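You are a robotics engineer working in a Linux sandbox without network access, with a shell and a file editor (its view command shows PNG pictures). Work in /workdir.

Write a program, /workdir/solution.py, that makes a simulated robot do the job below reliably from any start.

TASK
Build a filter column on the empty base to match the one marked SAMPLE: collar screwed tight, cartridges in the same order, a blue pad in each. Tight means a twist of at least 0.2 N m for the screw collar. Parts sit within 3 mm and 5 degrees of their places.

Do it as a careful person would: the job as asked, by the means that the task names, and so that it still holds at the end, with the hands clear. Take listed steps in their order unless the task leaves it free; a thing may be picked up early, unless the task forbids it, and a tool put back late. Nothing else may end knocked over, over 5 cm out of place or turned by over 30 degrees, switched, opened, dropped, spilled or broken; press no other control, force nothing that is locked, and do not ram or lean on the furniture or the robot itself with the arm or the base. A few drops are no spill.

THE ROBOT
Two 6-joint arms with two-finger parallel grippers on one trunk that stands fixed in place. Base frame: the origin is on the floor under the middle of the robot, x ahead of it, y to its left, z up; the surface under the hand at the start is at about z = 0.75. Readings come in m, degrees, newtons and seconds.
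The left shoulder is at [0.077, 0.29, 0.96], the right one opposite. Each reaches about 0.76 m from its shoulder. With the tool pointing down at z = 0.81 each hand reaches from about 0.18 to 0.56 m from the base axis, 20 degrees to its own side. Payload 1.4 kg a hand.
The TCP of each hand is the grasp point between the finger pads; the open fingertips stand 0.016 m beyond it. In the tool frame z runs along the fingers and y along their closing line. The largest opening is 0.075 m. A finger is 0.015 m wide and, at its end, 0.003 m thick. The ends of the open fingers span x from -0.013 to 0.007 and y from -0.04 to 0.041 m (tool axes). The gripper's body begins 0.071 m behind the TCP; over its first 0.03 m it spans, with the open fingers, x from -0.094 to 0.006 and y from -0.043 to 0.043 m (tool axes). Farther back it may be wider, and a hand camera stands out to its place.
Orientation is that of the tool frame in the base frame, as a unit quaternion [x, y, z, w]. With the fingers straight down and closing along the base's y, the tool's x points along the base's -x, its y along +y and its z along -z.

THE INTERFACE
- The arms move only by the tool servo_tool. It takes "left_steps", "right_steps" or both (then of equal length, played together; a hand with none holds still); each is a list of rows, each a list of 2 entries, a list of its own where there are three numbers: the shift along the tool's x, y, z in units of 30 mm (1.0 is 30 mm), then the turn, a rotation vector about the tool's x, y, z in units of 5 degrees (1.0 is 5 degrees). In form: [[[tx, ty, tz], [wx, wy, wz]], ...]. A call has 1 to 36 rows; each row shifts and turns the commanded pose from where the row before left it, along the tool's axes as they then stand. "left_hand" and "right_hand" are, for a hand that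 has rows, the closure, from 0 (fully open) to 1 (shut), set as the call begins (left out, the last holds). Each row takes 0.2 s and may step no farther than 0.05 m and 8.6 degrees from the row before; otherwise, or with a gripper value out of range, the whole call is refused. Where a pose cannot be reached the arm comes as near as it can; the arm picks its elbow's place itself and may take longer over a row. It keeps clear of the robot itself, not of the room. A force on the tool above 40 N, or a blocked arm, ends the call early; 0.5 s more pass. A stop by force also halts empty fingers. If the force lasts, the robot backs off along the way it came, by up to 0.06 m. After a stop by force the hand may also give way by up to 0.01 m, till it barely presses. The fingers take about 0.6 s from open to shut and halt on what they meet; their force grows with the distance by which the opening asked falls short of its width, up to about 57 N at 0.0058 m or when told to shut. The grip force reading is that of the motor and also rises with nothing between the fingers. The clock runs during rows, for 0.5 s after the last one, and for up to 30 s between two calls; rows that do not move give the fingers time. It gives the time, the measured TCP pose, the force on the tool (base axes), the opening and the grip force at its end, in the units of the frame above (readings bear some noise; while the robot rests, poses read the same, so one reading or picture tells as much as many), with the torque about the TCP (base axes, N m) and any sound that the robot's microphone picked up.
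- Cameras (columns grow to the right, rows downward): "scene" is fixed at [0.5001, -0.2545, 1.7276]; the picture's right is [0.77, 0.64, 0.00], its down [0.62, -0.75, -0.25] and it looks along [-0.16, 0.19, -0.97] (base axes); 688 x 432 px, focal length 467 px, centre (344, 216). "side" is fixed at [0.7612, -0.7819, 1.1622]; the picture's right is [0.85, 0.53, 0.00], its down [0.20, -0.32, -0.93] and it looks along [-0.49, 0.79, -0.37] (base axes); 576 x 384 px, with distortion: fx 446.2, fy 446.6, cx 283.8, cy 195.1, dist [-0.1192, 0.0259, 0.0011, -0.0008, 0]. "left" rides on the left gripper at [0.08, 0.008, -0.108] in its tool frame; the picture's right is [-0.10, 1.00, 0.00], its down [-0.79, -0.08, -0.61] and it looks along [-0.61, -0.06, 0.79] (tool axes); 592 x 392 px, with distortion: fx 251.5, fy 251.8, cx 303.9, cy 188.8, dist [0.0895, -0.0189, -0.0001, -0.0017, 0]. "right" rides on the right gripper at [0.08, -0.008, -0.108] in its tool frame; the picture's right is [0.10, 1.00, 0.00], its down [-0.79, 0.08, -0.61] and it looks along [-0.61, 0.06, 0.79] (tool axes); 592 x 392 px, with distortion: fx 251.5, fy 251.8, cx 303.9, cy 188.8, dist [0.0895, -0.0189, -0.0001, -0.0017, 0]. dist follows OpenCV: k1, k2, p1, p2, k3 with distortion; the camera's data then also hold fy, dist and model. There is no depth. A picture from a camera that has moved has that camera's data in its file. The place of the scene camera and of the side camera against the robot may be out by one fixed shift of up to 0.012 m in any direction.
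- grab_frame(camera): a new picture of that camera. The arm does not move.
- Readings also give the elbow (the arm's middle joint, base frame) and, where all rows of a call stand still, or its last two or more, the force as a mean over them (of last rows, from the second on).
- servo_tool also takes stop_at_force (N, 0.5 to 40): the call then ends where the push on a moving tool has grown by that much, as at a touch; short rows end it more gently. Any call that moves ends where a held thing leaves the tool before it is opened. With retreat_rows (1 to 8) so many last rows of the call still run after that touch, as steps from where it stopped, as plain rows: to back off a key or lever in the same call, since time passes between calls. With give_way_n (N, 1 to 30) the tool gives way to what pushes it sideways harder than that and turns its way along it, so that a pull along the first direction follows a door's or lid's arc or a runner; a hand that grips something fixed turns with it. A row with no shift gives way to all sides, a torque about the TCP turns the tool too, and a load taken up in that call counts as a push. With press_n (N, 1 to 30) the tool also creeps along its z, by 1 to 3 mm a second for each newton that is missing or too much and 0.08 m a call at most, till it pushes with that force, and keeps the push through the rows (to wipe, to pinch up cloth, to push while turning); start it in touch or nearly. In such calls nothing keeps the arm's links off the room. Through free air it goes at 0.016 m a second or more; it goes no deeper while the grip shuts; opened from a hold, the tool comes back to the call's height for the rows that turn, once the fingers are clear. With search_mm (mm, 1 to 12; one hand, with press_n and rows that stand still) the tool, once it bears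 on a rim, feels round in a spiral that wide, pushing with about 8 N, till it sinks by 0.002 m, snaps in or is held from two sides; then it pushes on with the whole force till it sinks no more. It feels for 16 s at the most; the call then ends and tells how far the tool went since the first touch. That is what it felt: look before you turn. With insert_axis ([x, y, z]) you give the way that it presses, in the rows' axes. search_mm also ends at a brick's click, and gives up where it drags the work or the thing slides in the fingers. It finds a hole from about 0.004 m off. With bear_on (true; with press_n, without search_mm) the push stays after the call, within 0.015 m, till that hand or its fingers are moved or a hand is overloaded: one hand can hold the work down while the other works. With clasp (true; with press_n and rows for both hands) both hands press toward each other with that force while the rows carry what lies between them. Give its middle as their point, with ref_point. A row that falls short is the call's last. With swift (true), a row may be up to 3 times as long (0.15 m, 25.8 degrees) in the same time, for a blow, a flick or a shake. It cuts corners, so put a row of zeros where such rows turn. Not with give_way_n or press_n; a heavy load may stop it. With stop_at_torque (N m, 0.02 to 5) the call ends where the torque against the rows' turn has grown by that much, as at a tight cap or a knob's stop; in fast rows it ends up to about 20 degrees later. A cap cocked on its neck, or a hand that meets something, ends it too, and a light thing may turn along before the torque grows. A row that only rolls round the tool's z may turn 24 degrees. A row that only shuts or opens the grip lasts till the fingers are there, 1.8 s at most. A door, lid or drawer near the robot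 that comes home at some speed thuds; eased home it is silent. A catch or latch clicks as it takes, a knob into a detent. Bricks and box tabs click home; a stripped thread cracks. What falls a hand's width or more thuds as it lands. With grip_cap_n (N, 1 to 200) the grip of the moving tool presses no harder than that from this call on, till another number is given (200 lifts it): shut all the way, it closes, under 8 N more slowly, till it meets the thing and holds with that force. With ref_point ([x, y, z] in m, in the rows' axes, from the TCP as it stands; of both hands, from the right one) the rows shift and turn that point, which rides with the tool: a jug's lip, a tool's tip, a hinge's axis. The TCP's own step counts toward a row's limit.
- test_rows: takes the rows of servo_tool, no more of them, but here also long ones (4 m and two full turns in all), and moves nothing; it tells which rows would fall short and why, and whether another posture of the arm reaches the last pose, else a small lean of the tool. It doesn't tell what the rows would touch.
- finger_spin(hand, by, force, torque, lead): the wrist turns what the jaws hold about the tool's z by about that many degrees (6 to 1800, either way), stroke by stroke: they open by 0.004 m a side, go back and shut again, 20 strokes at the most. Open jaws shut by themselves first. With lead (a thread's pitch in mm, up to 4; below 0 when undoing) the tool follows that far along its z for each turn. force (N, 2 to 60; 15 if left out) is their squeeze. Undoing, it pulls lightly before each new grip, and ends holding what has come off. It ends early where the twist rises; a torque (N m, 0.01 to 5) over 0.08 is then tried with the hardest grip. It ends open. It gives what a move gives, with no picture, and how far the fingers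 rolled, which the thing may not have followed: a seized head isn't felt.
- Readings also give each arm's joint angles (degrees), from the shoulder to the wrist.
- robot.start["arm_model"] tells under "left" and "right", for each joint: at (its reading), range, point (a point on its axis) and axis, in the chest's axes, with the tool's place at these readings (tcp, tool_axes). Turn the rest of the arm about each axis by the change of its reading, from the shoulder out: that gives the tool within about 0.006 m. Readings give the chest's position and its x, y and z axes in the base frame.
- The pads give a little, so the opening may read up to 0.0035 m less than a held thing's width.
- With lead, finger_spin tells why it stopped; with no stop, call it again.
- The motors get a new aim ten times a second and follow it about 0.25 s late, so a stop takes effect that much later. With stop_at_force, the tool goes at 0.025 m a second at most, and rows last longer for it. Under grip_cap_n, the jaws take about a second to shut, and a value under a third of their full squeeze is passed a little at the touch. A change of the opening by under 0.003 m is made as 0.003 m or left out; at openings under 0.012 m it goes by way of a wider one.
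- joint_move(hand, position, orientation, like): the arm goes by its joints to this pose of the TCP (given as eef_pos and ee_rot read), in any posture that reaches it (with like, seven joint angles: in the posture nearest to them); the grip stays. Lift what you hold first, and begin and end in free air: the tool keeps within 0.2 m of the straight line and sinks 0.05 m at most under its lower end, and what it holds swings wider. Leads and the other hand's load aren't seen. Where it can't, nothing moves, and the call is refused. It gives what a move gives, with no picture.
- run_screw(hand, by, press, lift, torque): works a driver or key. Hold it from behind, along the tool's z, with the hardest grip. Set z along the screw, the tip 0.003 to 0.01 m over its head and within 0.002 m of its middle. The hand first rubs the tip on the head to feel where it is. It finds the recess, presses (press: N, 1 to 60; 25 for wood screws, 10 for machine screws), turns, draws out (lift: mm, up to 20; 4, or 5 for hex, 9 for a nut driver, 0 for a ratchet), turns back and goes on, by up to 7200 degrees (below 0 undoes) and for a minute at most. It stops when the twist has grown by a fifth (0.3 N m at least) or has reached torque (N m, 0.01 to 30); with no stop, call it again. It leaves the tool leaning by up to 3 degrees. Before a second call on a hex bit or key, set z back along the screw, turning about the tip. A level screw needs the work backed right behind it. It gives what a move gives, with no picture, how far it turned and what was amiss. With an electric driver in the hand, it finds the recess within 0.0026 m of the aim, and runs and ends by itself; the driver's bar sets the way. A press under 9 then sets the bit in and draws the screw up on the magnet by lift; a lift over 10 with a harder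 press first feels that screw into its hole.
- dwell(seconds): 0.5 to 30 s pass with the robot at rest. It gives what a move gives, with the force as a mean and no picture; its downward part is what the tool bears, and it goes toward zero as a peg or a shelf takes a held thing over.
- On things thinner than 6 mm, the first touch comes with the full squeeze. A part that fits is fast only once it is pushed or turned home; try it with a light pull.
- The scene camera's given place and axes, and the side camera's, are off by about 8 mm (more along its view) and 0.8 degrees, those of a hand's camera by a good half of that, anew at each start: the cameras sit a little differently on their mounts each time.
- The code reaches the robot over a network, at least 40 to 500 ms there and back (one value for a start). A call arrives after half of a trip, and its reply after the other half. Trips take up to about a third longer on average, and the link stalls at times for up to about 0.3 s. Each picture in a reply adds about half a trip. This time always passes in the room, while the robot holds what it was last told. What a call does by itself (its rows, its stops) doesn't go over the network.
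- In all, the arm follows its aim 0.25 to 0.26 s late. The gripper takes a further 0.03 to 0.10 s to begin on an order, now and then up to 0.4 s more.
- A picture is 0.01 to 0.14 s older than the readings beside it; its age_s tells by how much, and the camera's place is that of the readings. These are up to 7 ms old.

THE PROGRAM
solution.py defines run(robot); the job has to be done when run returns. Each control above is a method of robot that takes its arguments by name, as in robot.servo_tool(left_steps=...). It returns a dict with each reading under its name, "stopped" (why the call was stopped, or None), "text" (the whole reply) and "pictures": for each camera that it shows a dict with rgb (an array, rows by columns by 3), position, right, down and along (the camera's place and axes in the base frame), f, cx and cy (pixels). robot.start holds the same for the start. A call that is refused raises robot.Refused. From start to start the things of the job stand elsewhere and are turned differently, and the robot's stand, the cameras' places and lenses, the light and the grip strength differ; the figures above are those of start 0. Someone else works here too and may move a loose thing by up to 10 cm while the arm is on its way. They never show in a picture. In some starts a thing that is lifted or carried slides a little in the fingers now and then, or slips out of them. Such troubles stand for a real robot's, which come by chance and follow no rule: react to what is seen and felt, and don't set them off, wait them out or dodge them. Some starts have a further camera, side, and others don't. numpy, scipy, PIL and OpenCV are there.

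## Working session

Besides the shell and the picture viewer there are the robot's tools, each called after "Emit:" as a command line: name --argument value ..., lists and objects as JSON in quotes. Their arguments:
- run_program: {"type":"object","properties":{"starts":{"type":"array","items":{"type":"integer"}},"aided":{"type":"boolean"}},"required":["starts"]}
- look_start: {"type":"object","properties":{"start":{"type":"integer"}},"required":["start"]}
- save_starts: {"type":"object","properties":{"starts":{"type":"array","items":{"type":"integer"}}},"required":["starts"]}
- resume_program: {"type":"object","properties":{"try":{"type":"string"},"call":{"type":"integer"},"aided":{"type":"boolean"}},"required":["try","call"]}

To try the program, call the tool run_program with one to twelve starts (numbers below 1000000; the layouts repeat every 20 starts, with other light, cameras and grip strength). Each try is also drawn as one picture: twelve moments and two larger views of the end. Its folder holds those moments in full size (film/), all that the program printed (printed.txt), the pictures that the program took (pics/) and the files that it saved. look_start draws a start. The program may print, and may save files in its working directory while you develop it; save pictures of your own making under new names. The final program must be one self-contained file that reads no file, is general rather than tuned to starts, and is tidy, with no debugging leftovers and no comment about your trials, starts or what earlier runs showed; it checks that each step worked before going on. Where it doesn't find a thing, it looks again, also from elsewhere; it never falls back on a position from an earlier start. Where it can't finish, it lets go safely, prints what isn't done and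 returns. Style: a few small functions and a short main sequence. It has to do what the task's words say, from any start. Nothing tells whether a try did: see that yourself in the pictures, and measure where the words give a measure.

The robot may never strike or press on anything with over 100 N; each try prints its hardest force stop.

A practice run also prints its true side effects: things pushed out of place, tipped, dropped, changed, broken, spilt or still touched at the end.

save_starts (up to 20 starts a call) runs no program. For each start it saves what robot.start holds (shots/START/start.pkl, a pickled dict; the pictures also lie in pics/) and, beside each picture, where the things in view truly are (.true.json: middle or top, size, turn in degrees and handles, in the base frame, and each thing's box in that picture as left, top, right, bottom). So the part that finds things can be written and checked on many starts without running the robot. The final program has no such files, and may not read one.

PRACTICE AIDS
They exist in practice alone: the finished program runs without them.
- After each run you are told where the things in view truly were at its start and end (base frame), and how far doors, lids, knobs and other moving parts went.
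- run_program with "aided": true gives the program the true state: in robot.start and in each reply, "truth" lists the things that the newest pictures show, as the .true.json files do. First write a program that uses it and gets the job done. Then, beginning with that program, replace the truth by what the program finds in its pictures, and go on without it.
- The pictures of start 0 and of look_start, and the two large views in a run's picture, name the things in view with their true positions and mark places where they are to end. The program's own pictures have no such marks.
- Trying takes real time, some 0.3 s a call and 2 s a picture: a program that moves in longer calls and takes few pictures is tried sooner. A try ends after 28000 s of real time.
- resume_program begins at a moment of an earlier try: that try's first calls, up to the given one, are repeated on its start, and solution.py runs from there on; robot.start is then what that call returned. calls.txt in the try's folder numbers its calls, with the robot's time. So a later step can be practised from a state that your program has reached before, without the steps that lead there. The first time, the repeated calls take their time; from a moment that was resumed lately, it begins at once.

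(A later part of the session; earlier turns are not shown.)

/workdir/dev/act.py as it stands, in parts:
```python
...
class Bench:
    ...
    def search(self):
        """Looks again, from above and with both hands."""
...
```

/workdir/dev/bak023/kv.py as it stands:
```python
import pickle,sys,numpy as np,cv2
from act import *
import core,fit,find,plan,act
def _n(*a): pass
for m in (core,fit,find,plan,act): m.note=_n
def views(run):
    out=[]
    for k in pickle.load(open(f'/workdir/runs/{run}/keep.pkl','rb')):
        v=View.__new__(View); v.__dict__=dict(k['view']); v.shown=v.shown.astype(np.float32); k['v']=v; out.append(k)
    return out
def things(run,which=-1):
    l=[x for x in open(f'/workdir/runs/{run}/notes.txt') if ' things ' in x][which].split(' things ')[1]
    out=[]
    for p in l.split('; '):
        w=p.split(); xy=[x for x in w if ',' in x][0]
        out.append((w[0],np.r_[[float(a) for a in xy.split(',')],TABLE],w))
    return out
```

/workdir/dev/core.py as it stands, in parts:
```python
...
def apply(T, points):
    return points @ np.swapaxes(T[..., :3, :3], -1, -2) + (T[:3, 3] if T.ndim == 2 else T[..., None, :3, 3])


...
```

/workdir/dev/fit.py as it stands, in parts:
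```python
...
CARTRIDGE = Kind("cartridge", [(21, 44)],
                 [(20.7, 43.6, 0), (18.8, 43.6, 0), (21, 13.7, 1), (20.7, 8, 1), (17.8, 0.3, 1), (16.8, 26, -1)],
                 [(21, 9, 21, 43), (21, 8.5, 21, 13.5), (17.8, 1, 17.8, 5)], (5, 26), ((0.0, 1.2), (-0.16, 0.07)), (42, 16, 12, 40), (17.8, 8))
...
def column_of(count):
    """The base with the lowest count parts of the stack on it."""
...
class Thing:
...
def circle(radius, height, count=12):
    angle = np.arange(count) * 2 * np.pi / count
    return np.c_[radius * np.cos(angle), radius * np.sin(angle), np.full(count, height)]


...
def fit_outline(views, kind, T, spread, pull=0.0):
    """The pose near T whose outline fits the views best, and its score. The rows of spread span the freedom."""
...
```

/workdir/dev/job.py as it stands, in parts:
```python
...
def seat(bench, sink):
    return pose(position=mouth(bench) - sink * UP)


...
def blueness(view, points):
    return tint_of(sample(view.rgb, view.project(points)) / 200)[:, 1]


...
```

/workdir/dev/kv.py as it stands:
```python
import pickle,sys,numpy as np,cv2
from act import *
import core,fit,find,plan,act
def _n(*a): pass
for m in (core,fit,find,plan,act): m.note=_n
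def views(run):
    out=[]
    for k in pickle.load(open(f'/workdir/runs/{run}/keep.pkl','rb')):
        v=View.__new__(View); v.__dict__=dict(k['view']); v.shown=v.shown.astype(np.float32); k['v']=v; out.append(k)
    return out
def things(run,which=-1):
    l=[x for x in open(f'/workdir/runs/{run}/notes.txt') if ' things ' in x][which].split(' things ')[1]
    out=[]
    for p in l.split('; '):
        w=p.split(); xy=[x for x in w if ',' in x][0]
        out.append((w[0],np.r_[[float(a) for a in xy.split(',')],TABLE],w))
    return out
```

Emit:
run_program --starts '[270,271,272,273,274,275,276,277,278,279]'

```text
start 270: the program ran to its end; ended at 1195 s after 601 calls; force stops 0; side effects: none; picture: runs/041_start270/film.png
truly, at the start (base frame, m): column base middle [0.499, -0.016, 0.778], turned -3.0 degrees; quartz cartridge middle [0.463, -0.2, 0.772], turned 178.0 degrees; strainer pad middle [0.369, 0.357, 0.754], turned 46.0 degrees; carbon cartridge middle [0.392, -0.175, 0.772], turned 51.0 degrees; strainer pad middle [0.364, -0.015, 0.754], turned 124.0 degrees; porcelain cartridge middle [0.375, -0.291, 0.772], turned 154.0 degrees; strainer pad middle [0.646, 0.073, 0.754], turned -60.0 degrees; granite cartridge middle [0.47, -0.301, 0.772], turned 29.0 degrees; strainer pad middle [0.446, 0.102, 0.754], turned 4.0 degrees; filling hopper middle [0.517, 0.101, 0.769], turned -88.0 degrees; dust cover middle [0.351, -0.096, 0.762], turned -179.0 degrees; screw collar middle [0.366, 0.089, 0.761], turned 33.0 degrees; sample column middle [0.47, 0.297, 0.88], turned -90.0 degrees
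truly, at the end (base frame, m): column base middle [0.499, -0.016, 0.778], turned -3.0 degrees; quartz cartridge middle [0.499, -0.016, 0.832], turned -163.0 degrees; strainer pad middle [0.498, -0.016, 0.84], turned 5.0 degrees; carbon cartridge middle [0.499, -0.015, 0.868], turned 61.0 degrees; strainer pad middle [0.499, -0.016, 0.912], turned 112.0 degrees; porcelain cartridge middle [0.499, -0.015, 0.904], turned -176.0 degrees; strainer pad middle [0.499, -0.015, 0.948], turned -53.0 degrees; granite cartridge middle [0.499, -0.016, 0.94], turned 60.0 degrees; strainer pad middle [0.499, -0.015, 0.876], turned 3.0 degrees; filling hopper middle [0.499, -0.016, 0.973], turned -68.0 degrees; dust cover middle [0.5, -0.016, 0.997], turned 171.0 degrees; screw collar middle [0.499, -0.016, 0.807], turned -163.0 degrees; sample column middle [0.47, 0.297, 0.88], turned -90.0 degrees
truly, parts that move: lamp button slides from 0 (shut) to 3 (open) mm: -0 at the start, -0 to -0 on the way, -0 at the end; lamp head turns from 0 (shut) to 45 (open) degrees: -0 at the start, -0 to -0 on the way, -0 at the end
The column is built.

start 271: the program ran to its end; ended at 1017 s after 623 calls; force stops 0; side effects: none; picture: runs/041_start271/film.png
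truly, at the start (base frame, m): column base middle [0.55, -0.161, 0.778], turned -45.0 degrees; quartz cartridge middle [0.406, -0.35, 0.772], turned 81.0 degrees; strainer pad middle [0.623, -0.001, 0.754], turned 133.0 degrees; carbon cartridge middle [0.398, -0.136, 0.772], turned -118.0 degrees; strainer pad middle [0.394, 0.155, 0.754], turned 29.0 degrees; porcelain cartridge middle [0.467, -0.043, 0.772], turned -107.0 degrees; strainer pad middle [0.424, 0.078, 0.754], turned -24.0 degrees; granite cartridge middle [0.532, -0.336, 0.772], turned -53.0 degrees; strainer pad middle [0.51, 0.251, 0.754], turned -58.0 degrees; filling hopper middle [0.521, 0.049, 0.769], turned -99.0 degrees; dust cover middle [0.395, -0.271, 0.762], turned -167.0 degrees; screw collar middle [0.386, -0.021, 0.761], turned -13.0 degrees; sample column middle [0.545, 0.155, 0.88], turned -90.0 degrees; porcelain sand sachet middle [0.675, -0.39, 0.758]
truly, at the end (base frame, m): column base middle [0.55, -0.161, 0.778], turned -47.0 degrees; quartz cartridge middle [0.549, -0.162, 0.832], turned 111.0 degrees; strainer pad middle [0.549, -0.162, 0.912], turned 113.0 degrees; carbon cartridge middle [0.549, -0.162, 0.868], turned -127.0 degrees; strainer pad middle [0.549, -0.161, 0.876], turned -16.0 degrees; porcelain cartridge middle [0.549, -0.162, 0.904], turned -116.0 degrees; strainer pad middle [0.55, -0.163, 0.84], turned -56.0 degrees; granite cartridge middle [0.549, -0.162, 0.94], turned -23.0 degrees; strainer pad middle [0.55, -0.163, 0.948], turned -83.0 degrees; filling hopper middle [0.55, -0.162, 0.973], turned -139.0 degrees; dust cover middle [0.55, -0.163, 0.997], turned -147.0 degrees; screw collar middle [0.55, -0.161, 0.807], turned 178.0 degrees
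truly, parts that move: lamp button slides from 0 (shut) to 3 (open) mm: -0 at the start, -0 to -0 on the way, -0 at the end; lamp head turns from 0 (shut) to 45 (open) degrees: -0 at the start, -0 to -0 on the way, -0 at the end
The column is built.

start 272: the program ran to its end; ended at 1167 s after 694 calls; force stops 0; side effects: none; picture: runs/041_start272/film.png
truly, at the start (base frame, m): column base middle [0.589, -0.092, 0.778], turned -69.0 degrees; quartz cartridge middle [0.377, -0.324, 0.772], turned -178.0 degrees; strainer pad middle [0.495, 0.054, 0.754], turned 20.0 degrees; carbon cartridge middle [0.38, -0.221, 0.772], turned 102.0 degrees; strainer pad middle [0.362, 0.341, 0.754], turned -33.0 degrees; porcelain cartridge middle [0.524, -0.227, 0.772], turned 128.0 degrees; strainer pad middle [0.568, 0.129, 0.754], turned 63.0 degrees; granite cartridge middle [0.449, -0.16, 0.772], turned -116.0 degrees; strainer pad middle [0.374, 0.279, 0.754], turned -17.0 degrees; filling hopper middle [0.484, 0.138, 0.769], turned -104.0 degrees; dust cover middle [0.455, -0.061, 0.762], turned 5.0 degrees; screw collar middle [0.381, 0.052, 0.761], turned 69.0 degrees; sample column middle [0.488, 0.272, 0.88], turned -70.0 degrees; porcelain sand sachet middle [0.675, -0.29, 0.758]; jar lid middle [0.715, -0.368, 0.805], turned -90.0 degrees
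truly, at the end (base frame, m): column base middle [0.588, -0.091, 0.778], turned -69.0 degrees; quartz cartridge middle [0.587, -0.091, 0.832], turned -159.0 degrees; strainer pad middle [0.589, -0.09, 0.912], turned 0.0 degrees; carbon cartridge middle [0.588, -0.091, 0.868], turned 105.0 degrees; strainer pad middle [0.588, -0.091, 0.84], turned -60.0 degrees; porcelain cartridge middle [0.588, -0.091, 0.904], turned 137.0 degrees; strainer pad middle [0.588, -0.091, 0.876], turned 9.0 degrees; granite cartridge middle [0.589, -0.091, 0.94], turned -116.0 degrees; strainer pad middle [0.588, -0.091, 0.948], turned -57.0 degrees; filling hopper middle [0.589, -0.09, 0.973], turned -134.0 degrees; dust cover middle [0.589, -0.09, 0.997], turned -4.0 degrees; screw collar middle [0.588, -0.091, 0.807], turned -141.0 degrees; sample column middle [0.488, 0.272, 0.88], turned -70.0 degrees
truly, parts that move: lamp button slides from 0 (shut) to 3 (open) mm: -0 at the start, -0 to -0 on the way, -0 at the end; lamp head turns from 0 (shut) to 45 (open) degrees: -0 at the start, -0 to -0 on the way, -0 at the end
Mishap: the cartridge is not where it was.
The column is built.

start 273: the program ran to its end; ended at 957 s after 587 calls; force stops 0; side effects: none; picture: runs/041_start273/film.png
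truly, at the start (base frame, m): column base middle [0.54, -0.172, 0.778], turned -91.0 degrees; quartz cartridge middle [0.555, -0.376, 0.772], turned 121.0 degrees; strainer pad middle [0.382, -0.112, 0.754], turned 3.0 degrees; carbon cartridge middle [0.419, -0.385, 0.772], turned -166.0 degrees; strainer pad middle [0.456, 0.21, 0.754], turned -17.0 degrees; porcelain cartridge middle [0.428, -0.302, 0.772], turned -94.0 degrees; strainer pad middle [0.391, 0.134, 0.754], turned -116.0 degrees; granite cartridge middle [0.506, -0.455, 0.772], turned -126.0 degrees; strainer pad middle [0.637, -0.145, 0.754], turned -85.0 degrees; filling hopper middle [0.533, -0.3, 0.769], turned 178.0 degrees; dust cover middle [0.423, -0.193, 0.762], turned -102.0 degrees; screw collar middle [0.475, -0.049, 0.761], turned -146.0 degrees; sample column middle [0.511, 0.088, 0.88], turned -93.0 degrees
truly, at the end (base frame, m): column base middle [0.539, -0.173, 0.778], turned -93.0 degrees; quartz cartridge middle [0.539, -0.174, 0.832], turned -178.0 degrees; strainer pad middle [0.538, -0.172, 0.912], turned -7.0 degrees; carbon cartridge middle [0.539, -0.173, 0.868], turned -146.0 degrees; strainer pad middle [0.538, -0.174, 0.948], turned -39.0 degrees; porcelain cartridge middle [0.538, -0.173, 0.904], turned -75.0 degrees; strainer pad middle [0.539, -0.173, 0.876], turned -149.0 degrees; granite cartridge middle [0.539, -0.174, 0.94], turned -86.0 degrees; strainer pad middle [0.538, -0.174, 0.84], turned -60.0 degrees; filling hopper middle [0.539, -0.174, 0.973], turned -162.0 degrees; dust cover middle [0.539, -0.174, 0.997], turned -102.0 degrees; screw collar middle [0.539, -0.173, 0.807], turned 4.0 degrees
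truly, parts that move: lamp button slides from 0 (shut) to 3 (open) mm: -0 at the start, -0 to -0 on the way, -0 at the end; lamp head turns from 0 (shut) to 45 (open) degrees: -0 at the start, -0 to -0 on the way, -0 at the end
The column is built.

start 274: the program ran to its end; ended at 1305 s after 649 calls; force stops 0; side effects: none; picture: runs/041_start274/film.png
truly, at the start (base frame, m): column base middle [0.587, 0.05, 0.778], turned 71.0 degrees; quartz cartridge middle [0.414, -0.195, 0.772], turned 172.0 degrees; strainer pad middle [0.466, 0.144, 0.754], turned 51.0 degrees; carbon cartridge middle [0.424, -0.086, 0.772], turned 143.0 degrees; strainer pad middle [0.411, 0.296, 0.754], turned 88.0 degrees; porcelain cartridge middle [0.522, -0.112, 0.772], turned 94.0 degrees; strainer pad middle [0.387, 0.085, 0.754], turned -126.0 degrees; granite cartridge middle [0.496, -0.292, 0.772], turned 13.0 degrees; strainer pad middle [0.416, 0.222, 0.754], turned -69.0 degrees; filling hopper middle [0.572, 0.183, 0.769], turned 159.0 degrees; dust cover middle [0.527, -0.182, 0.762], turned 86.0 degrees; screw collar middle [0.448, 0.012, 0.761], turned -7.0 degrees; sample column middle [0.543, 0.302, 0.88], turned -92.0 degrees
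truly, at the end (base frame, m): column base middle [0.587, 0.05, 0.778], turned 70.0 degrees; quartz cartridge middle [0.587, 0.049, 0.832], turned -178.0 degrees; strainer pad middle [0.587, 0.051, 0.948], turned 44.0 degrees; carbon cartridge middle [0.587, 0.05, 0.868], turned 141.0 degrees; strainer pad middle [0.586, 0.05, 0.876], turned 54.0 degrees; porcelain cartridge middle [0.587, 0.05, 0.904], turned 72.0 degrees; strainer pad middle [0.587, 0.049, 0.912], turned -127.0 degrees; granite cartridge middle [0.588, 0.05, 0.94], turned 41.0 degrees; strainer pad middle [0.586, 0.05, 0.84], turned -89.0 degrees; filling hopper middle [0.588, 0.05, 0.973], turned 130.0 degrees; dust cover middle [0.589, 0.049, 0.997], turned 107.0 degrees; screw collar middle [0.587, 0.05, 0.807], turned 166.0 degrees; sample column middle [0.543, 0.302, 0.88], turned -92.0 degrees
truly, parts that move: lamp button slides from 0 (shut) to 3 (open) mm: -0 at the start, -0 to -0 on the way, -0 at the end; lamp head turns from 0 (shut) to 45 (open) degrees: -0 at the start, -0 to -0 on the way, -0 at the end
Mishap: the collar is not where it was.
The column is built.

start 275: the program ran to its end; ended at 1049 s after 653 calls; force stops 0; side effects: none; picture: runs/041_start275/film.png
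truly, at the start (base frame, m): column base middle [0.639, -0.164, 0.778], turned 76.0 degrees; quartz cartridge middle [0.53, -0.238, 0.772], turned 93.0 degrees; strainer pad middle [0.402, 0.078, 0.754], turned -137.0 degrees; carbon cartridge middle [0.566, -0.309, 0.772], turned 45.0 degrees; strainer pad middle [0.668, -0.026, 0.754], turned 54.0 degrees; porcelain cartridge middle [0.484, -0.46, 0.772], turned -52.0 degrees; strainer pad middle [0.441, 0.201, 0.754], turned 85.0 degrees; granite cartridge middle [0.555, -0.437, 0.772], turned -16.0 degrees; strainer pad middle [0.588, -0.031, 0.754], turned 34.0 degrees; filling hopper middle [0.49, -0.129, 0.769], turned 22.0 degrees; dust cover middle [0.404, -0.304, 0.762], turned -119.0 degrees; screw collar middle [0.442, -0.033, 0.761], turned 26.0 degrees; sample column middle [0.513, 0.099, 0.88], turned -100.0 degrees
truly, at the end (base frame, m): column base middle [0.638, -0.164, 0.778], turned 75.0 degrees; quartz cartridge middle [0.638, -0.164, 0.832], turned 114.0 degrees; strainer pad middle [0.637, -0.164, 0.912], turned -136.0 degrees; carbon cartridge middle [0.638, -0.164, 0.868], turned 55.0 degrees; strainer pad middle [0.637, -0.165, 0.948], turned 47.0 degrees; porcelain cartridge middle [0.638, -0.164, 0.904], turned -22.0 degrees; strainer pad middle [0.637, -0.164, 0.876], turned 44.0 degrees; granite cartridge middle [0.638, -0.165, 0.94], turned 14.0 degrees; strainer pad middle [0.638, -0.164, 0.84], turned 34.0 degrees; filling hopper middle [0.639, -0.165, 0.973], turned 12.0 degrees; dust cover middle [0.638, -0.165, 0.997], turned -79.0 degrees; screw collar middle [0.638, -0.164, 0.807], turned -172.0 degrees
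truly, parts that move: lamp button slides from 0 (shut) to 3 (open) mm: -0 at the start, -0 to -0 on the way, -0 at the end; lamp head turns from 0 (shut) to 45 (open) degrees: -0 at the start, -0 to -0 on the way, -0 at the end
Mishap: the pad is not where it was.
The column is built.

start 276: the program ran to its end; ended at 1105 s after 623 calls; force stops 0; side effects: none; picture: runs/041_start276/film.png
truly, at the start (base frame, m): column base middle [0.495, -0.158, 0.778], turned -69.0 degrees; quartz cartridge middle [0.511, -0.463, 0.772], turned -136.0 degrees; strainer pad middle [0.63, -0.079, 0.754], turned -86.0 degrees; carbon cartridge middle [0.543, -0.301, 0.772], turned 104.0 degrees; strainer pad middle [0.394, 0.069, 0.754], turned 48.0 degrees; porcelain cartridge middle [0.452, -0.039, 0.772], turned -31.0 degrees; strainer pad middle [0.65, -0.237, 0.754], turned 177.0 degrees; granite cartridge middle [0.469, -0.333, 0.772], turned 174.0 degrees; strainer pad middle [0.467, 0.041, 0.754], turned 93.0 degrees; filling hopper middle [0.525, -0.035, 0.769], turned -90.0 degrees; dust cover middle [0.362, -0.148, 0.762], turned 10.0 degrees; screw collar middle [0.374, -0.034, 0.761], turned 163.0 degrees; sample column middle [0.521, 0.151, 0.88], turned -78.0 degrees
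truly, at the end (base frame, m): column base middle [0.496, -0.159, 0.778], turned -69.0 degrees; quartz cartridge middle [0.496, -0.159, 0.832], turned -97.0 degrees; strainer pad middle [0.496, -0.158, 0.84], turned -97.0 degrees; carbon cartridge middle [0.496, -0.158, 0.868], turned 124.0 degrees; strainer pad middle [0.497, -0.158, 0.876], turned 17.0 degrees; porcelain cartridge middle [0.495, -0.159, 0.904], turned -37.0 degrees; strainer pad middle [0.496, -0.158, 0.948], turned -172.0 degrees; granite cartridge middle [0.496, -0.159, 0.94], turned -167.0 degrees; strainer pad middle [0.496, -0.159, 0.912], turned 74.0 degrees; filling hopper middle [0.496, -0.159, 0.973], turned -100.0 degrees; dust cover middle [0.497, -0.159, 0.997], turned 0.0 degrees; screw collar middle [0.496, -0.159, 0.807], turned -15.0 degrees
truly, parts that move: lamp button slides from 0 (shut) to 3 (open) mm: -0 at the start, -0 to -0 on the way, -0 at the end; lamp head turns from 0 (shut) to 45 (open) degrees: -0 at the start, -0 to -0 on the way, -0 at the end
Mishap: the pad is not where it was.
The column is built.

start 277: the program ran to its end; ended at 1199 s after 735 calls; force stops 0; side effects: none; picture: runs/041_start277/film.png
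truly, at the start (base frame, m): column base middle [0.577, -0.07, 0.778], turned -87.0 degrees; quartz cartridge middle [0.485, -0.326, 0.772], turned -132.0 degrees; strainer pad middle [0.487, 0.155, 0.754], turned -123.0 degrees; carbon cartridge middle [0.481, -0.097, 0.772], turned -77.0 degrees; strainer pad middle [0.42, 0.096, 0.754], turned -90.0 degrees; porcelain cartridge middle [0.518, -0.253, 0.772], turned 3.0 degrees; strainer pad middle [0.413, -0.052, 0.754], turned -53.0 degrees; granite cartridge middle [0.487, -0.17, 0.772], turned 28.0 degrees; strainer pad middle [0.47, 0.24, 0.754], turned -104.0 degrees; filling hopper middle [0.624, 0.07, 0.769], turned -175.0 degrees; dust cover middle [0.593, -0.174, 0.762], turned -84.0 degrees; screw collar middle [0.529, 0.041, 0.761], turned 39.0 degrees; sample column middle [0.595, 0.205, 0.88], turned -90.0 degrees
truly, at the end (base frame, m): column base middle [0.577, -0.07, 0.778], turned -88.0 degrees; quartz cartridge middle [0.576, -0.07, 0.832], turned -122.0 degrees; strainer pad middle [0.575, -0.072, 0.948], turned -154.0 degrees; carbon cartridge middle [0.576, -0.07, 0.868], turned -117.0 degrees; strainer pad middle [0.576, -0.072, 0.912], turned -121.0 degrees; porcelain cartridge middle [0.576, -0.071, 0.904], turned 4.0 degrees; strainer pad middle [0.576, -0.071, 0.876], turned -60.0 degrees; granite cartridge middle [0.576, -0.071, 0.94], turned 27.0 degrees; strainer pad middle [0.576, -0.069, 0.84], turned -136.0 degrees; filling hopper middle [0.576, -0.071, 0.973], turned 174.0 degrees; dust cover middle [0.577, -0.071, 0.997], turned -104.0 degrees; screw collar middle [0.577, -0.07, 0.807], turned -151.0 degrees
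truly, parts that move: lamp button slides from 0 (shut) to 3 (open) mm: -0 at the start, -0 to -0 on the way, -0 at the end; lamp head turns from 0 (shut) to 45 (open) degrees: -0 at the start, -0 to -0 on the way, -0 at the end
Mishap: the hopper does not sit in its place.
The column is built.

start 278: the program ran to its end; ended at 1122 s after 600 calls; force stops 0; side effects: none; picture: runs/041_start278/film.png
truly, at the start (base frame, m): column base middle [0.514, -0.101, 0.778], turned -98.0 degrees; quartz cartridge middle [0.431, -0.405, 0.772], turned -29.0 degrees; strainer pad middle [0.605, 0.052, 0.754], turned 163.0 degrees; carbon cartridge middle [0.41, 0.039, 0.772], turned -111.0 degrees; strainer pad middle [0.43, 0.13, 0.754], turned -145.0 degrees; porcelain cartridge middle [0.495, -0.28, 0.772], turned -9.0 degrees; strainer pad middle [0.645, -0.137, 0.754], turned -92.0 degrees; granite cartridge middle [0.515, -0.417, 0.772], turned -10.0 degrees; strainer pad middle [0.506, 0.251, 0.754], turned -149.0 degrees; filling hopper middle [0.594, -0.242, 0.769], turned 18.0 degrees; dust cover middle [0.375, -0.138, 0.762], turned -141.0 degrees; screw collar middle [0.381, -0.237, 0.761], turned 171.0 degrees; sample column middle [0.537, 0.153, 0.88], turned -91.0 degrees
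truly, at the end (base frame, m): column base middle [0.514, -0.102, 0.778], turned -99.0 degrees; quartz cartridge middle [0.513, -0.102, 0.832], turned 10.0 degrees; strainer pad middle [0.512, -0.101, 0.948], turned 153.0 degrees; carbon cartridge middle [0.513, -0.102, 0.868], turned -131.0 degrees; strainer pad middle [0.512, -0.102, 0.912], turned -178.0 degrees; porcelain cartridge middle [0.513, -0.101, 0.904], turned 11.0 degrees; strainer pad middle [0.512, -0.102, 0.876], turned -93.0 degrees; granite cartridge middle [0.513, -0.102, 0.94], turned 21.0 degrees; strainer pad middle [0.513, -0.102, 0.84], turned -163.0 degrees; filling hopper middle [0.513, -0.102, 0.973], turned 28.0 degrees; dust cover middle [0.514, -0.101, 0.997], turned -151.0 degrees; screw collar middle [0.514, -0.102, 0.807], turned 7.0 degrees
truly, parts that move: lamp button slides from 0 (shut) to 3 (open) mm: -0 at the start, -0 to -0 on the way, -0 at the end; lamp head turns from 0 (shut) to 45 (open) degrees: -0 at the start, -0 to -0 on the way, -0 at the end
Mishap: the pad is not where it was.
The column is built.

start 279: the program ran to its end; ended at 949 s after 590 calls; force stops 0; side effects: none; picture: runs/041_start279/film.png
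truly, at the start (base frame, m): column base middle [0.513, -0.119, 0.778], turned -92.0 degrees; quartz cartridge middle [0.417, -0.385, 0.772], turned 173.0 degrees; strainer pad middle [0.343, 0.09, 0.754], turned -93.0 degrees; carbon cartridge middle [0.503, -0.409, 0.772], turned 20.0 degrees; strainer pad middle [0.438, 0.073, 0.754], turned 75.0 degrees; porcelain cartridge middle [0.467, -0.274, 0.772], turned 149.0 degrees; strainer pad middle [0.579, 0.063, 0.754], turned 132.0 degrees; granite cartridge middle [0.355, -0.216, 0.772], turned 171.0 degrees; strainer pad middle [0.38, 0.192, 0.754], turned 17.0 degrees; filling hopper middle [0.447, -0.012, 0.769], turned 157.0 degrees; dust cover middle [0.349, -0.121, 0.762], turned -4.0 degrees; screw collar middle [0.342, -0.018, 0.761], turned -117.0 degrees; sample column middle [0.489, 0.174, 0.88], turned -84.0 degrees; porcelain sand sachet middle [0.625, -0.39, 0.758]; jar lid middle [0.665, -0.468, 0.805], turned -90.0 degrees; small bag middle [0.7, -0.267, 0.753], turned -94.0 degrees
truly, at the end (base frame, m): column base middle [0.513, -0.119, 0.778], turned -92.0 degrees; quartz cartridge middle [0.513, -0.119, 0.832], turned -157.0 degrees; strainer pad middle [0.513, -0.119, 0.84], turned -125.0 degrees; carbon cartridge middle [0.513, -0.119, 0.868], turned 51.0 degrees; strainer pad middle [0.513, -0.12, 0.876], turned 33.0 degrees; porcelain cartridge middle [0.512, -0.119, 0.904], turned 168.0 degrees; strainer pad middle [0.512, -0.119, 0.948], turned 147.0 degrees; granite cartridge middle [0.513, -0.119, 0.94], turned 171.0 degrees; strainer pad middle [0.511, -0.12, 0.912], turned 8.0 degrees; filling hopper middle [0.513, -0.119, 0.973], turned 138.0 degrees; dust cover middle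 [0.513, -0.119, 0.997], turned -15.0 degrees; screw collar middle [0.513, -0.119, 0.807], turned 38.0 degrees; sample column middle [0.489, 0.174, 0.88], turned -84.0 degrees; porcelain sand sachet middle [0.625, -0.39, 0.758]
truly, parts that move: lamp button slides from 0 (shut) to 3 (open) mm: -0 at the start, -0 to -0 on the way, -0 at the end; lamp head turns from 0 (shut) to 45 (open) degrees: -0 at the start, -0 to -0 on the way, -0 at the end
The column is built.
```

```bash
cd /workdir/runs; python3 - <<'P'
import re,glob,collections
for pat in ('040','041'):
    C=collections.Counter()
    for f in sorted(glob.glob(pat+'_start*/notes.txt')):
        n=0
        for l in open(f):
            if ' fetch ' in l: kind=l.split()[2]; n=0
            if ' insert ' in l: n+=1; C[kind,n]+=1
    print(pat,sorted(C.items()))
P
grep -vE 'band|refind' 041_start277/notes.txt | grep -B32 -A22 'TROUBLE' | grep -v '   d ' | cut -c1-140
```

```text
040 [(('cartridge', 1), 48), (('collar', 1), 12), (('cover', 1), 12), (('cover', 2), 1), (('hopper', 1), 12), (('pad', 1), 48)]
041 [(('cartridge', 1), 40), (('cartridge', 2), 1), (('collar', 1), 10), (('cover', 1), 10), (('hopper', 1), 10), (('pad', 1), 40)]
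[590]  over 2.04 [ 0.44 -0.65  0.  ] [ 0.27 -1.21  3.54]
[597]  at [-0.46  0.43  0.43] [-0.15 -0.05  0.35]
[600]   hold hopper 57.1 [25.45  0.69 23.88] 2.37 3.16 [ 0.08 -0.01  0.69] -1.7 [0.5]
[602]   look False 29 [0. 0. 0.]
[602]   hold hopper 57.1 [24.84  0.68 23.54] 2.95 2.95 [-0.    0.   -0.18] -0.0 
[602]   top cartridge 1.18 [-2.1  -1.26  0.  ]
[603]   line [-2.38  0.01 -6.18]
[604]   hold hopper 57.1 [24.99  0.68 23.65] 2.33 2.33 [0.   0.   0.17] 0.0 
[604]   top cartridge 0.96 [0.74 0.54 0.  ]
[604]   lean [-2.11 -1.9  -0.  ]
[625]  insert (0.5, 1.2) [ 1.1   0.   -7.21] depth 7.5 [1.52 0.72] [-6.5, -2.9, 0.5]
[630]   look False 4 [0. 0. 0.]
[630]  sits hopper 2.10 0.35 False False [ 2.47 -0.49 -0.93] [0.85 1.44]
[632]  sits hopper 2.11 0.27 True False [-0.3   0.78  2.85] [-0.44  0.37]
[635]   look False 3 [ 0. -0.  0.]
[635]  sits hopper 2.22 0.27 False False [ 1.42  0.54 -0.1 ] [ 2.3  -0.34]
[640]  sits hopper 2.21 0.28 True False [-0.61  0.44  2.97] [-0.29  0.29]
[640] TROUBLE the hopper does not sit in its place
[674]  track False [ 0.59 -0.07  0.75] [ 0.59 -0.07  0.75] 0.8909110568510974 1.222976048716978
[682]   look False 7 [ 0. -0.  0.]
[687]  sits hopper 2.16 0.28 True False [-1.42 -0.66  2.69] [-0.48  0.28]
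[687]  sits hopper 2.08 0.23 False False [-0.77 -1.15  0.29] [ 2.33 -0.4 ]
[687]  sits hopper 2.40 0.27 True False [ 2.1  -1.46 -0.46] [2.37 1.36]
[687] fetch cover None [ 0.6  -0.17  0.75] right cost 2.7 yaw 40 pitch 50.0 False 1121.8
[690]  confirm cover None True [1.67] [ 1.6  -1.18  0.  ]
[692]  over 1.23 [0.3 0.9 0. ] [-0.56  2.16 -1.95]
[698]  at [-1.43  1.23 -2.5 ] [-0.2   0.23  0.08]
[701]   hold cover 14.9 [14.32  0.68 20.25] 0.92 0.88 [-0.58 -0.09  0.35] 1.9 [0.3]
[703]   look False 13 [ 0. -0.  0.]
[703]   hold cover 14.9 [14.42  0.6  19.58] 1.25 1.25 [ 0.   -0.   -0.06] 0.0 
[703]   top hopper 1.92 [ 0.9  -0.53  0.  ]
[704]   line [-0.34 -1.36 -3.54]
[705]   hold cover 14.9 [14.47  0.6  19.62] 1.19 1.19 [-0.   -0.   -0.04] -0.0 
[705]   top hopper 1.92 [-0.5   0.03  0.  ]
[705]   lean [-0.11 -0.96 -0.  ]
```

```bash
cd /workdir/runs; python3 - <<'P'
import re,glob,collections,numpy as np
np.set_printoptions(precision=1,suppress=True,linewidth=200)
D=collections.defaultdict(list); U=collections.Counter()
for f in sorted(glob.glob('03[679]_start*/notes.txt')+glob.glob('04*_start*/notes.txt')):
    for l in open(f):
        m=re.search(r' sits (\w+) (\S+) (\S+) (\w+) (\w+) \[(.*?)\] \[(.*?)\]',l)
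        if m:
            if m.group(4)!='True': U[m.group(1)]+=1; continue
            o=np.array(m.group(6).split(),float); t=np.array(m.group(7).split(),float)
            D[m.group(1)].append([float(m.group(2)),float(m.group(3))*10,o[2],np.hypot(*t),m.group(5)=='True'])
for k,v in D.items():
    v=np.array(v); print(k,len(v),'unlocated',U[k],'askew',v[:,4].sum()); print('  z',np.percentile(v[:,2],[0,2,10,50,90,98,100]),' tilt',np.percentile(v[:,3],[50,90,98,100]),' score',np.percentile(v[:,0],[0,2,10,50]),' blue',np.percentile(v[:,1],[0,2,50,98,100]))
P
grep -c 'look False' 04[01]*/notes.txt | tr '\n' ' '; cd ../dev; cat crops.py
```

```text
collar 102 unlocated 0 askew 0.0
  z [-0.8 -0.4 -0.2  0.3  0.8  1.3  1.4]  tilt [1.  1.6 1.8 1.9]  score [1.5 1.6 1.8 2. ]  blue [1.6 1.9 3.3 3.7 4.4]
cartridge 210 unlocated 0 askew 0.0
  z [-1.7 -0.9 -0.3  0.3  1.3  1.8  2.3]  tilt [0.5 1.  2.  2.6]  score [0.6 0.7 0.9 1.3]  blue [-1.7 -1.4 -0.7  0.1  0.4]
pad 207 unlocated 0 askew 0.0
  z [-3.4 -2.7 -2.2 -1.2 -0.4  0.2  0.7]  tilt [1.4 2.2 2.4 2.7]  score [1.3 1.4 1.5 1.7]  blue [-0.1  0.8  1.5  2.   2.3]
hopper 55 unlocated 4 askew 0.0
  z [-2.3 -1.7 -1.2 -0.5  1.1  2.8  3. ]  tilt [1.5 1.9 2.3 2.7]  score [0.6 1.9 1.9 2.1]  blue [-0.8  1.7  3.7  4.   4.3]
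cover 52 unlocated 5 askew 1.0
  z [-1.4 -1.3 -0.8 -0.2  0.4  0.7  7.8]  tilt [0.4 0.8 1.1 1.3]  score [1.1 1.5 1.6 2. ]  blue [-0.9 -0.8 -0.2  0.3  1. ]
040_start248/notes.txt:0 040_start257/notes.txt:1 040_start260/notes.txt:0 040_start261/notes.txt:0 040_start262/notes.txt:0 040_start263/notes.txt:0 040_start264/notes.txt:0 040_start265/notes.txt:0 040_start266/notes.txt:0 040_start267/notes.txt:0 040_start268/notes.txt:0 040_start269/notes.txt:0 041_start270/notes.txt:0 041_start271/notes.txt:0 041_start272/notes.txt:0 041_start273/notes.txt:0 041_start274/notes.txt:0 041_start275/notes.txt:1 041_start276/notes.txt:0 041_start277/notes.txt:6 041_start278/notes.txt:0 041_start279/notes.txt:0 from kv import *
import sys
run=sys.argv[1]; calls=[int(x) for x in sys.argv[2].split(',')]; K={k['call']:k for k in views(run)}; tiles=[]
x0,x1,y0,y1=map(int,sys.argv[3].split(',')) if len(sys.argv)>3 else (220,380,40,220); z=float(sys.argv[4]) if len(sys.argv)>4 else 2
for c in calls:
    k=K[min(K,key=lambda x:abs(x-c))]; t=cv2.resize(k['v'].rgb[y0:y1,x0:x1],None,fx=z,fy=z,interpolation=cv2.INTER_CUBIC); cv2.putText(t,str(k['call']),(3,14),0,.5,(255,0,0),2); tiles.append(t)
n=max(1,int(1400//tiles[0].shape[1])); n=min(n,len(tiles))
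while len(tiles)%n: tiles.append(tiles[0]*0)
cv2.imwrite('/tmp/a.png',np.vstack([np.hstack(tiles[i:i+n]) for i in range(0,len(tiles),n)])[...,::-1])
```

```bash
cd /workdir/dev; python crops.py 041_start277 602,604,630,632,635,640 0,592,0,392 0.78; cd ../runs; grep -H ' sits cover' 03[679]*/notes.txt 04*/notes.txt | grep -E 'True True|False' | grep -v 'True False' | cut -c1-130; grep -H ' sits hopper 0\.' 03[679]*/notes.txt 04*/notes.txt | cut -c1-130;  grep -H ' sits cartridge 0\.[67]' 03[679]*/notes.txt 04*/notes.txt | cut -c1-130
```

```text
037_start241/notes.txt:[645]  sits cover 1.91 0.00 False False [0.25 1.69 0.57] [-0.59 -0.31]
039_start252/notes.txt:[665]  sits cover 1.11 0.10 True True [ 2.67 -2.12  7.81] [-0.8   1.04]
039_start252/notes.txt:[667]  sits cover 2.26 -0.00 False False [-2.14 -1.26  0.54] [-0.97 -0.33]
039_start252/notes.txt:[669]  sits cover 2.16 -0.01 False False [-1.76 -2.22 -0.78] [-1.17 -0.4 ]
041_start275/notes.txt:[643]  sits cover 2.46 -0.05 False False [0.66 0.06 0.07] [-0.36 -0.03]
041_start277/notes.txt:[725]  sits cover 2.16 -0.03 False False [ 1.2  -0.67  0.4 ] [-0.04 -0.1 ]
039_start252/notes.txt:[612]  sits hopper 0.57 -0.08 True False [-0.82 -1.62 -2.27] [ 0.77 -0.69]
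037_start243/notes.txt:[495]  sits cartridge 0.76 -0.05 True False [ 0.34  0.12 -0.21] [-0.45 -0.22]
037_start246/notes.txt:[533]  sits cartridge 0.72 -0.03 True False [-1.15  0.39 -0.22] [ 0.22 -0.44]
037_start246/notes.txt:[535]  sits cartridge 0.63 -0.04 True False [-0.07  0.05 -0.62] [-0.22 -0.03]
039_start246/notes.txt:[481]  sits cartridge 0.69 -0.03 True False [ 0.21 -0.01  1.5 ] [ 0.06 -0.63]
039_start246/notes.txt:[483]  sits cartridge 0.66 -0.04 True False [1.08 0.85 0.42] [-0.12 -0.47]
039_start253/notes.txt:[465]  sits cartridge 0.76 -0.03 True False [-1.41 -0.19 -0.02] [-0.18 -0.48]
041_start279/notes.txt:[456]  sits cartridge 0.70 -0.07 True False [-1.48  0.73 -0.03] [-0.53 -0.09]
041_start279/notes.txt:[458]  sits cartridge 0.68 -0.08 True False [-1.34  0.45 -0.26] [0.47 0.05]
```

View /tmp/a.png

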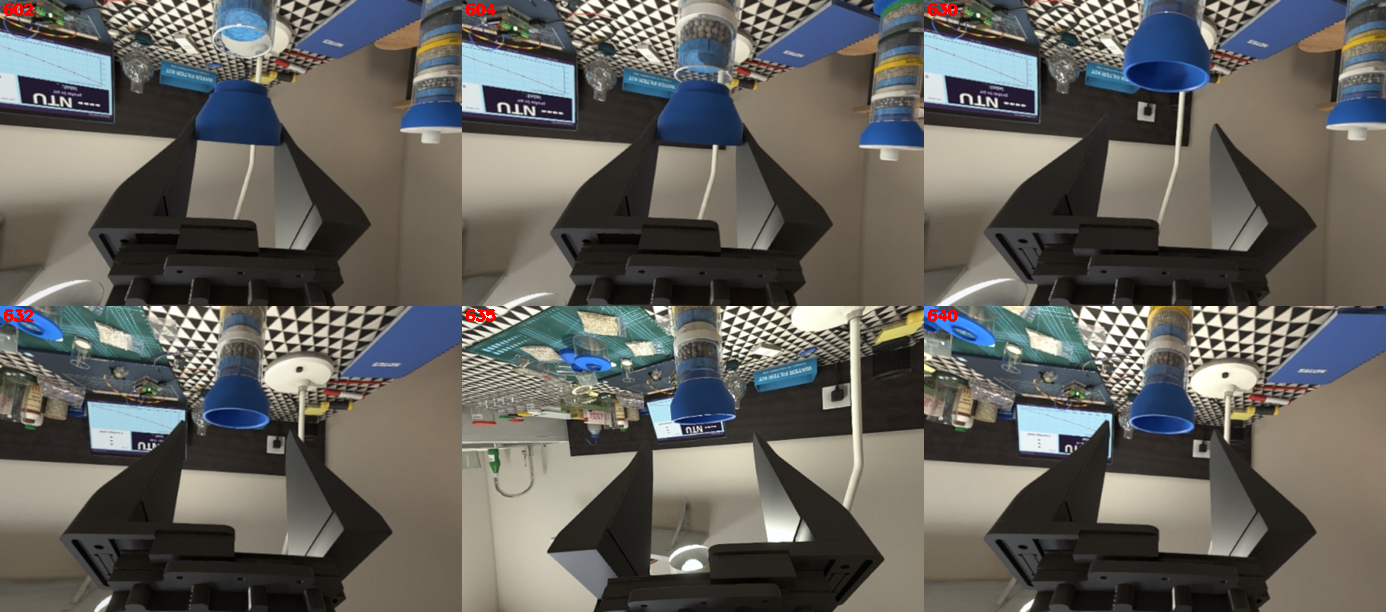

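```bash
cd /workdir/dev; cat > t_sits3.py <<'P'
from kv import *
import re,glob,collections,job
job.note=lambda *a:None
np.set_printoptions(precision=2,suppress=True,linewidth=200)
class B: pass
def measure(k,kind,level):
    b=B(); b.column=Thing(column_of(level),k['column']); view=k['v']; place=job.seat(b,kind.sink)
    T,score=fit_outline([view],kind,place,np.diag([0.002,0.002,0.003,0.03,0.03,0])[:5],0.02)
    blue=np.percentile(job.blueness(view,apply(T,circle(max(kind.face[0],13)/1000,(kind.face[1]-2)/1000,24))),20)
    return score,blue,1000*(T[2,3]-place[2,3]),np.degrees(np.arccos(T[2,2]))
D=collections.defaultdict(list)
for f in sorted(glob.glob('/workdir/runs/039_start*/notes.txt')+glob.glob('/workdir/runs/04*_start*/notes.txt')):
    run=f.split('/')[-2]; K={k['call']:k for k in views(run)}
    for l in open(f):
        m=re.search(r'^\[(\d+)\]  sits (\w+) (\S+)',l)
        if not m or int(m.group(1)) not in K: continue
        k=K[int(m.group(1))]
        if m.group(2)=='cartridge': D['present',k['level']].append((float(m.group(3)),0,0,0))
        if m.group(2)=='pad' and k['level']<5: D['absent',k['level']].append(measure(k,CARTRIDGE,k['level']))
for key in sorted(D):
    v=np.array(D[key]); print(key,len(v),np.percentile(v[:,0],[0,10,50,90,100]))
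    if key[0]=='absent': print(v[np.argsort(-v[:,0])[:4]])
P
python t_sits3.py
```

```text
('absent', 2) 32 [0.45 0.5  0.63 0.79 0.81]
[[ 0.81 -0.02 -2.77  1.53]
 [ 0.8  -0.11  0.91  4.41]
 [ 0.79 -0.12  0.31  0.34]
 [ 0.79 -0.04 -6.77  0.79]]
('absent', 3) 32 [0.38 0.44 0.54 0.71 0.79]
[[ 0.79 -0.12  3.11  1.26]
 [ 0.75 -0.07 -0.85  4.87]
 [ 0.74 -0.07  3.66  2.02]
 [ 0.71 -0.09 -6.13  1.4 ]]
('absent', 4) 35 [0.26 0.39 0.5  0.63 0.8 ]
[[ 0.8  -0.03 -9.09  3.14]
 [ 0.67 -0.07 -2.66  2.26]
 [ 0.65 -0.09  1.96  4.34]
 [ 0.64 -0.07 -0.31  0.78]]
('present', 1) 32 [1.12 1.29 1.56 1.9  2.05]
('present', 2) 32 [0.87 0.95 1.12 1.45 1.65]
('present', 3) 32 [1.14 1.31 1.49 1.6  1.65]
('present', 4) 36 [0.66 0.73 0.97 1.23 1.53]
```

```bash
cd /workdir/runs; python3 - <<'P'
import re,glob,collections,numpy as np
np.set_printoptions(precision=2,suppress=True,linewidth=200)
D=collections.defaultdict(list)
for f in sorted(glob.glob('03[679]_start*/notes.txt')+glob.glob('04*_start*/notes.txt')):
    col=None
    for l in open(f):
        if ' fetch ' in l:
            kind=l.split()[2]; n=0
            if kind=='cartridge': prev,col=col,l.split()[3]
        if '  top ' in l:
            n+=1; top=l.split()[2]; name=top if top!='cartridge' else (prev if kind=='cartridge' else col)
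            D[name,kind].append((float(l.split()[3]),f[:12],n))
        if ' over ' in l: D['over',kind if kind!='cartridge' else col].append((float(l.split()[2]),f[:12],0))
for k in sorted(D,key=str):
    v=sorted(D[k]); print(k,len(v),'median %.2f'%v[len(v)//2][0],' '.join('%.2f(%s#%d)'%(a,b[-3:],c) for a,b,c in v[:7]))
P
```

```text
('black', 'cartridge') 102 median 1.23 0.90(234#2) 0.90(252#1) 0.95(260#2) 0.96(251#2) 1.01(260#1) 1.01(274#2) 1.01(279#2)
('black', 'pad') 102 median 1.11 0.83(252#2) 0.84(279#1) 0.87(243#2) 0.87(254#1) 0.87(260#1) 0.89(234#2) 0.90(234#1)
('collar', 'cartridge') 104 median 2.10 1.37(274#2) 1.38(234#2) 1.58(254#2) 1.67(279#2) 1.69(257#2) 1.70(241#2) 1.70(252#2)
('column', 'collar') 102 median 1.21 0.89(255#1) 0.92(215#1) 0.92(274#2) 0.92(277#1) 0.93(246#2) 0.94(246#2) 0.95(234#2)
('green', 'cartridge') 101 median 1.51 1.07(252#2) 1.12(252#1) 1.13(234#2) 1.17(274#2) 1.20(232#2) 1.20(246#2) 1.21(255#2)
('green', 'pad') 102 median 1.38 1.00(277#2) 1.01(252#2) 1.04(261#1) 1.05(261#2) 1.06(276#2) 1.08(256#2) 1.08(257#2)
('hopper', 'cover') 103 median 1.93 1.45(251#2) 1.49(274#2) 1.51(278#2) 1.54(255#2) 1.56(243#2) 1.56(258#2) 1.58(279#2)
('over', 'black') 52 median 1.04 0.25(272#0) 0.71(279#0) 0.78(234#0) 0.80(255#0) 0.80(252#0) 0.82(251#0) 0.85(263#0)
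('over', 'collar') 55 median 1.96 0.03(250#0) 0.08(246#0) 0.19(264#0) 0.23(274#0) 1.33(234#0) 1.34(274#0) 1.57(254#0)
('over', 'cover') 52 median 1.33 0.30(246#0) 0.97(215#0) 0.97(272#0) 1.01(255#0) 1.02(232#0) 1.04(252#0) 1.09(246#0)
('over', 'green') 53 median 1.53 -0.01(247#0) 0.20(252#0) 1.21(234#0) 1.23(255#0) 1.23(246#0) 1.25(246#0) 1.27(274#0)
('over', 'hopper') 52 median 2.03 1.71(246#0) 1.72(279#0) 1.78(263#0) 1.78(276#0) 1.80(242#0) 1.82(256#0) 1.89(226#0)
('over', 'pad') 226 median 2.10 0.19(259#0) 0.21(256#0) 0.23(278#0) 0.30(248#0) 0.42(275#0) 0.43(257#0) 0.46(276#0)
('over', 'white') 51 median 1.08 0.85(272#0) 0.86(246#0) 0.88(246#0) 0.88(252#0) 0.88(258#0) 0.89(253#0) 0.90(279#0)
('over', 'yellow') 51 median 1.53 1.25(253#0) 1.27(241#0) 1.32(257#0) 1.32(279#0) 1.34(278#0) 1.36(243#0) 1.38(221#0)
('white', 'hopper') 102 median 1.12 0.64(246#2) 0.71(246#2) 0.76(243#1) 0.79(246#1) 0.86(246#1) 0.88(279#2) 0.89(279#1)
('white', 'pad') 110 median 1.06 0.51(246#2) 0.53(246#2) 0.57(246#1) 0.57(246#3) 0.57(246#4) 0.58(246#1) 0.59(246#2)
('yellow', 'cartridge') 104 median 1.44 1.08(279#1) 1.10(252#1) 1.14(246#1) 1.15(234#2) 1.16(246#1) 1.19(279#2) 1.25(251#1)
('yellow', 'pad') 102 median 1.44 1.11(256#2) 1.14(276#1) 1.16(276#2) 1.19(279#2) 1.20(279#1) 1.23(251#2) 1.26(246#1)
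```

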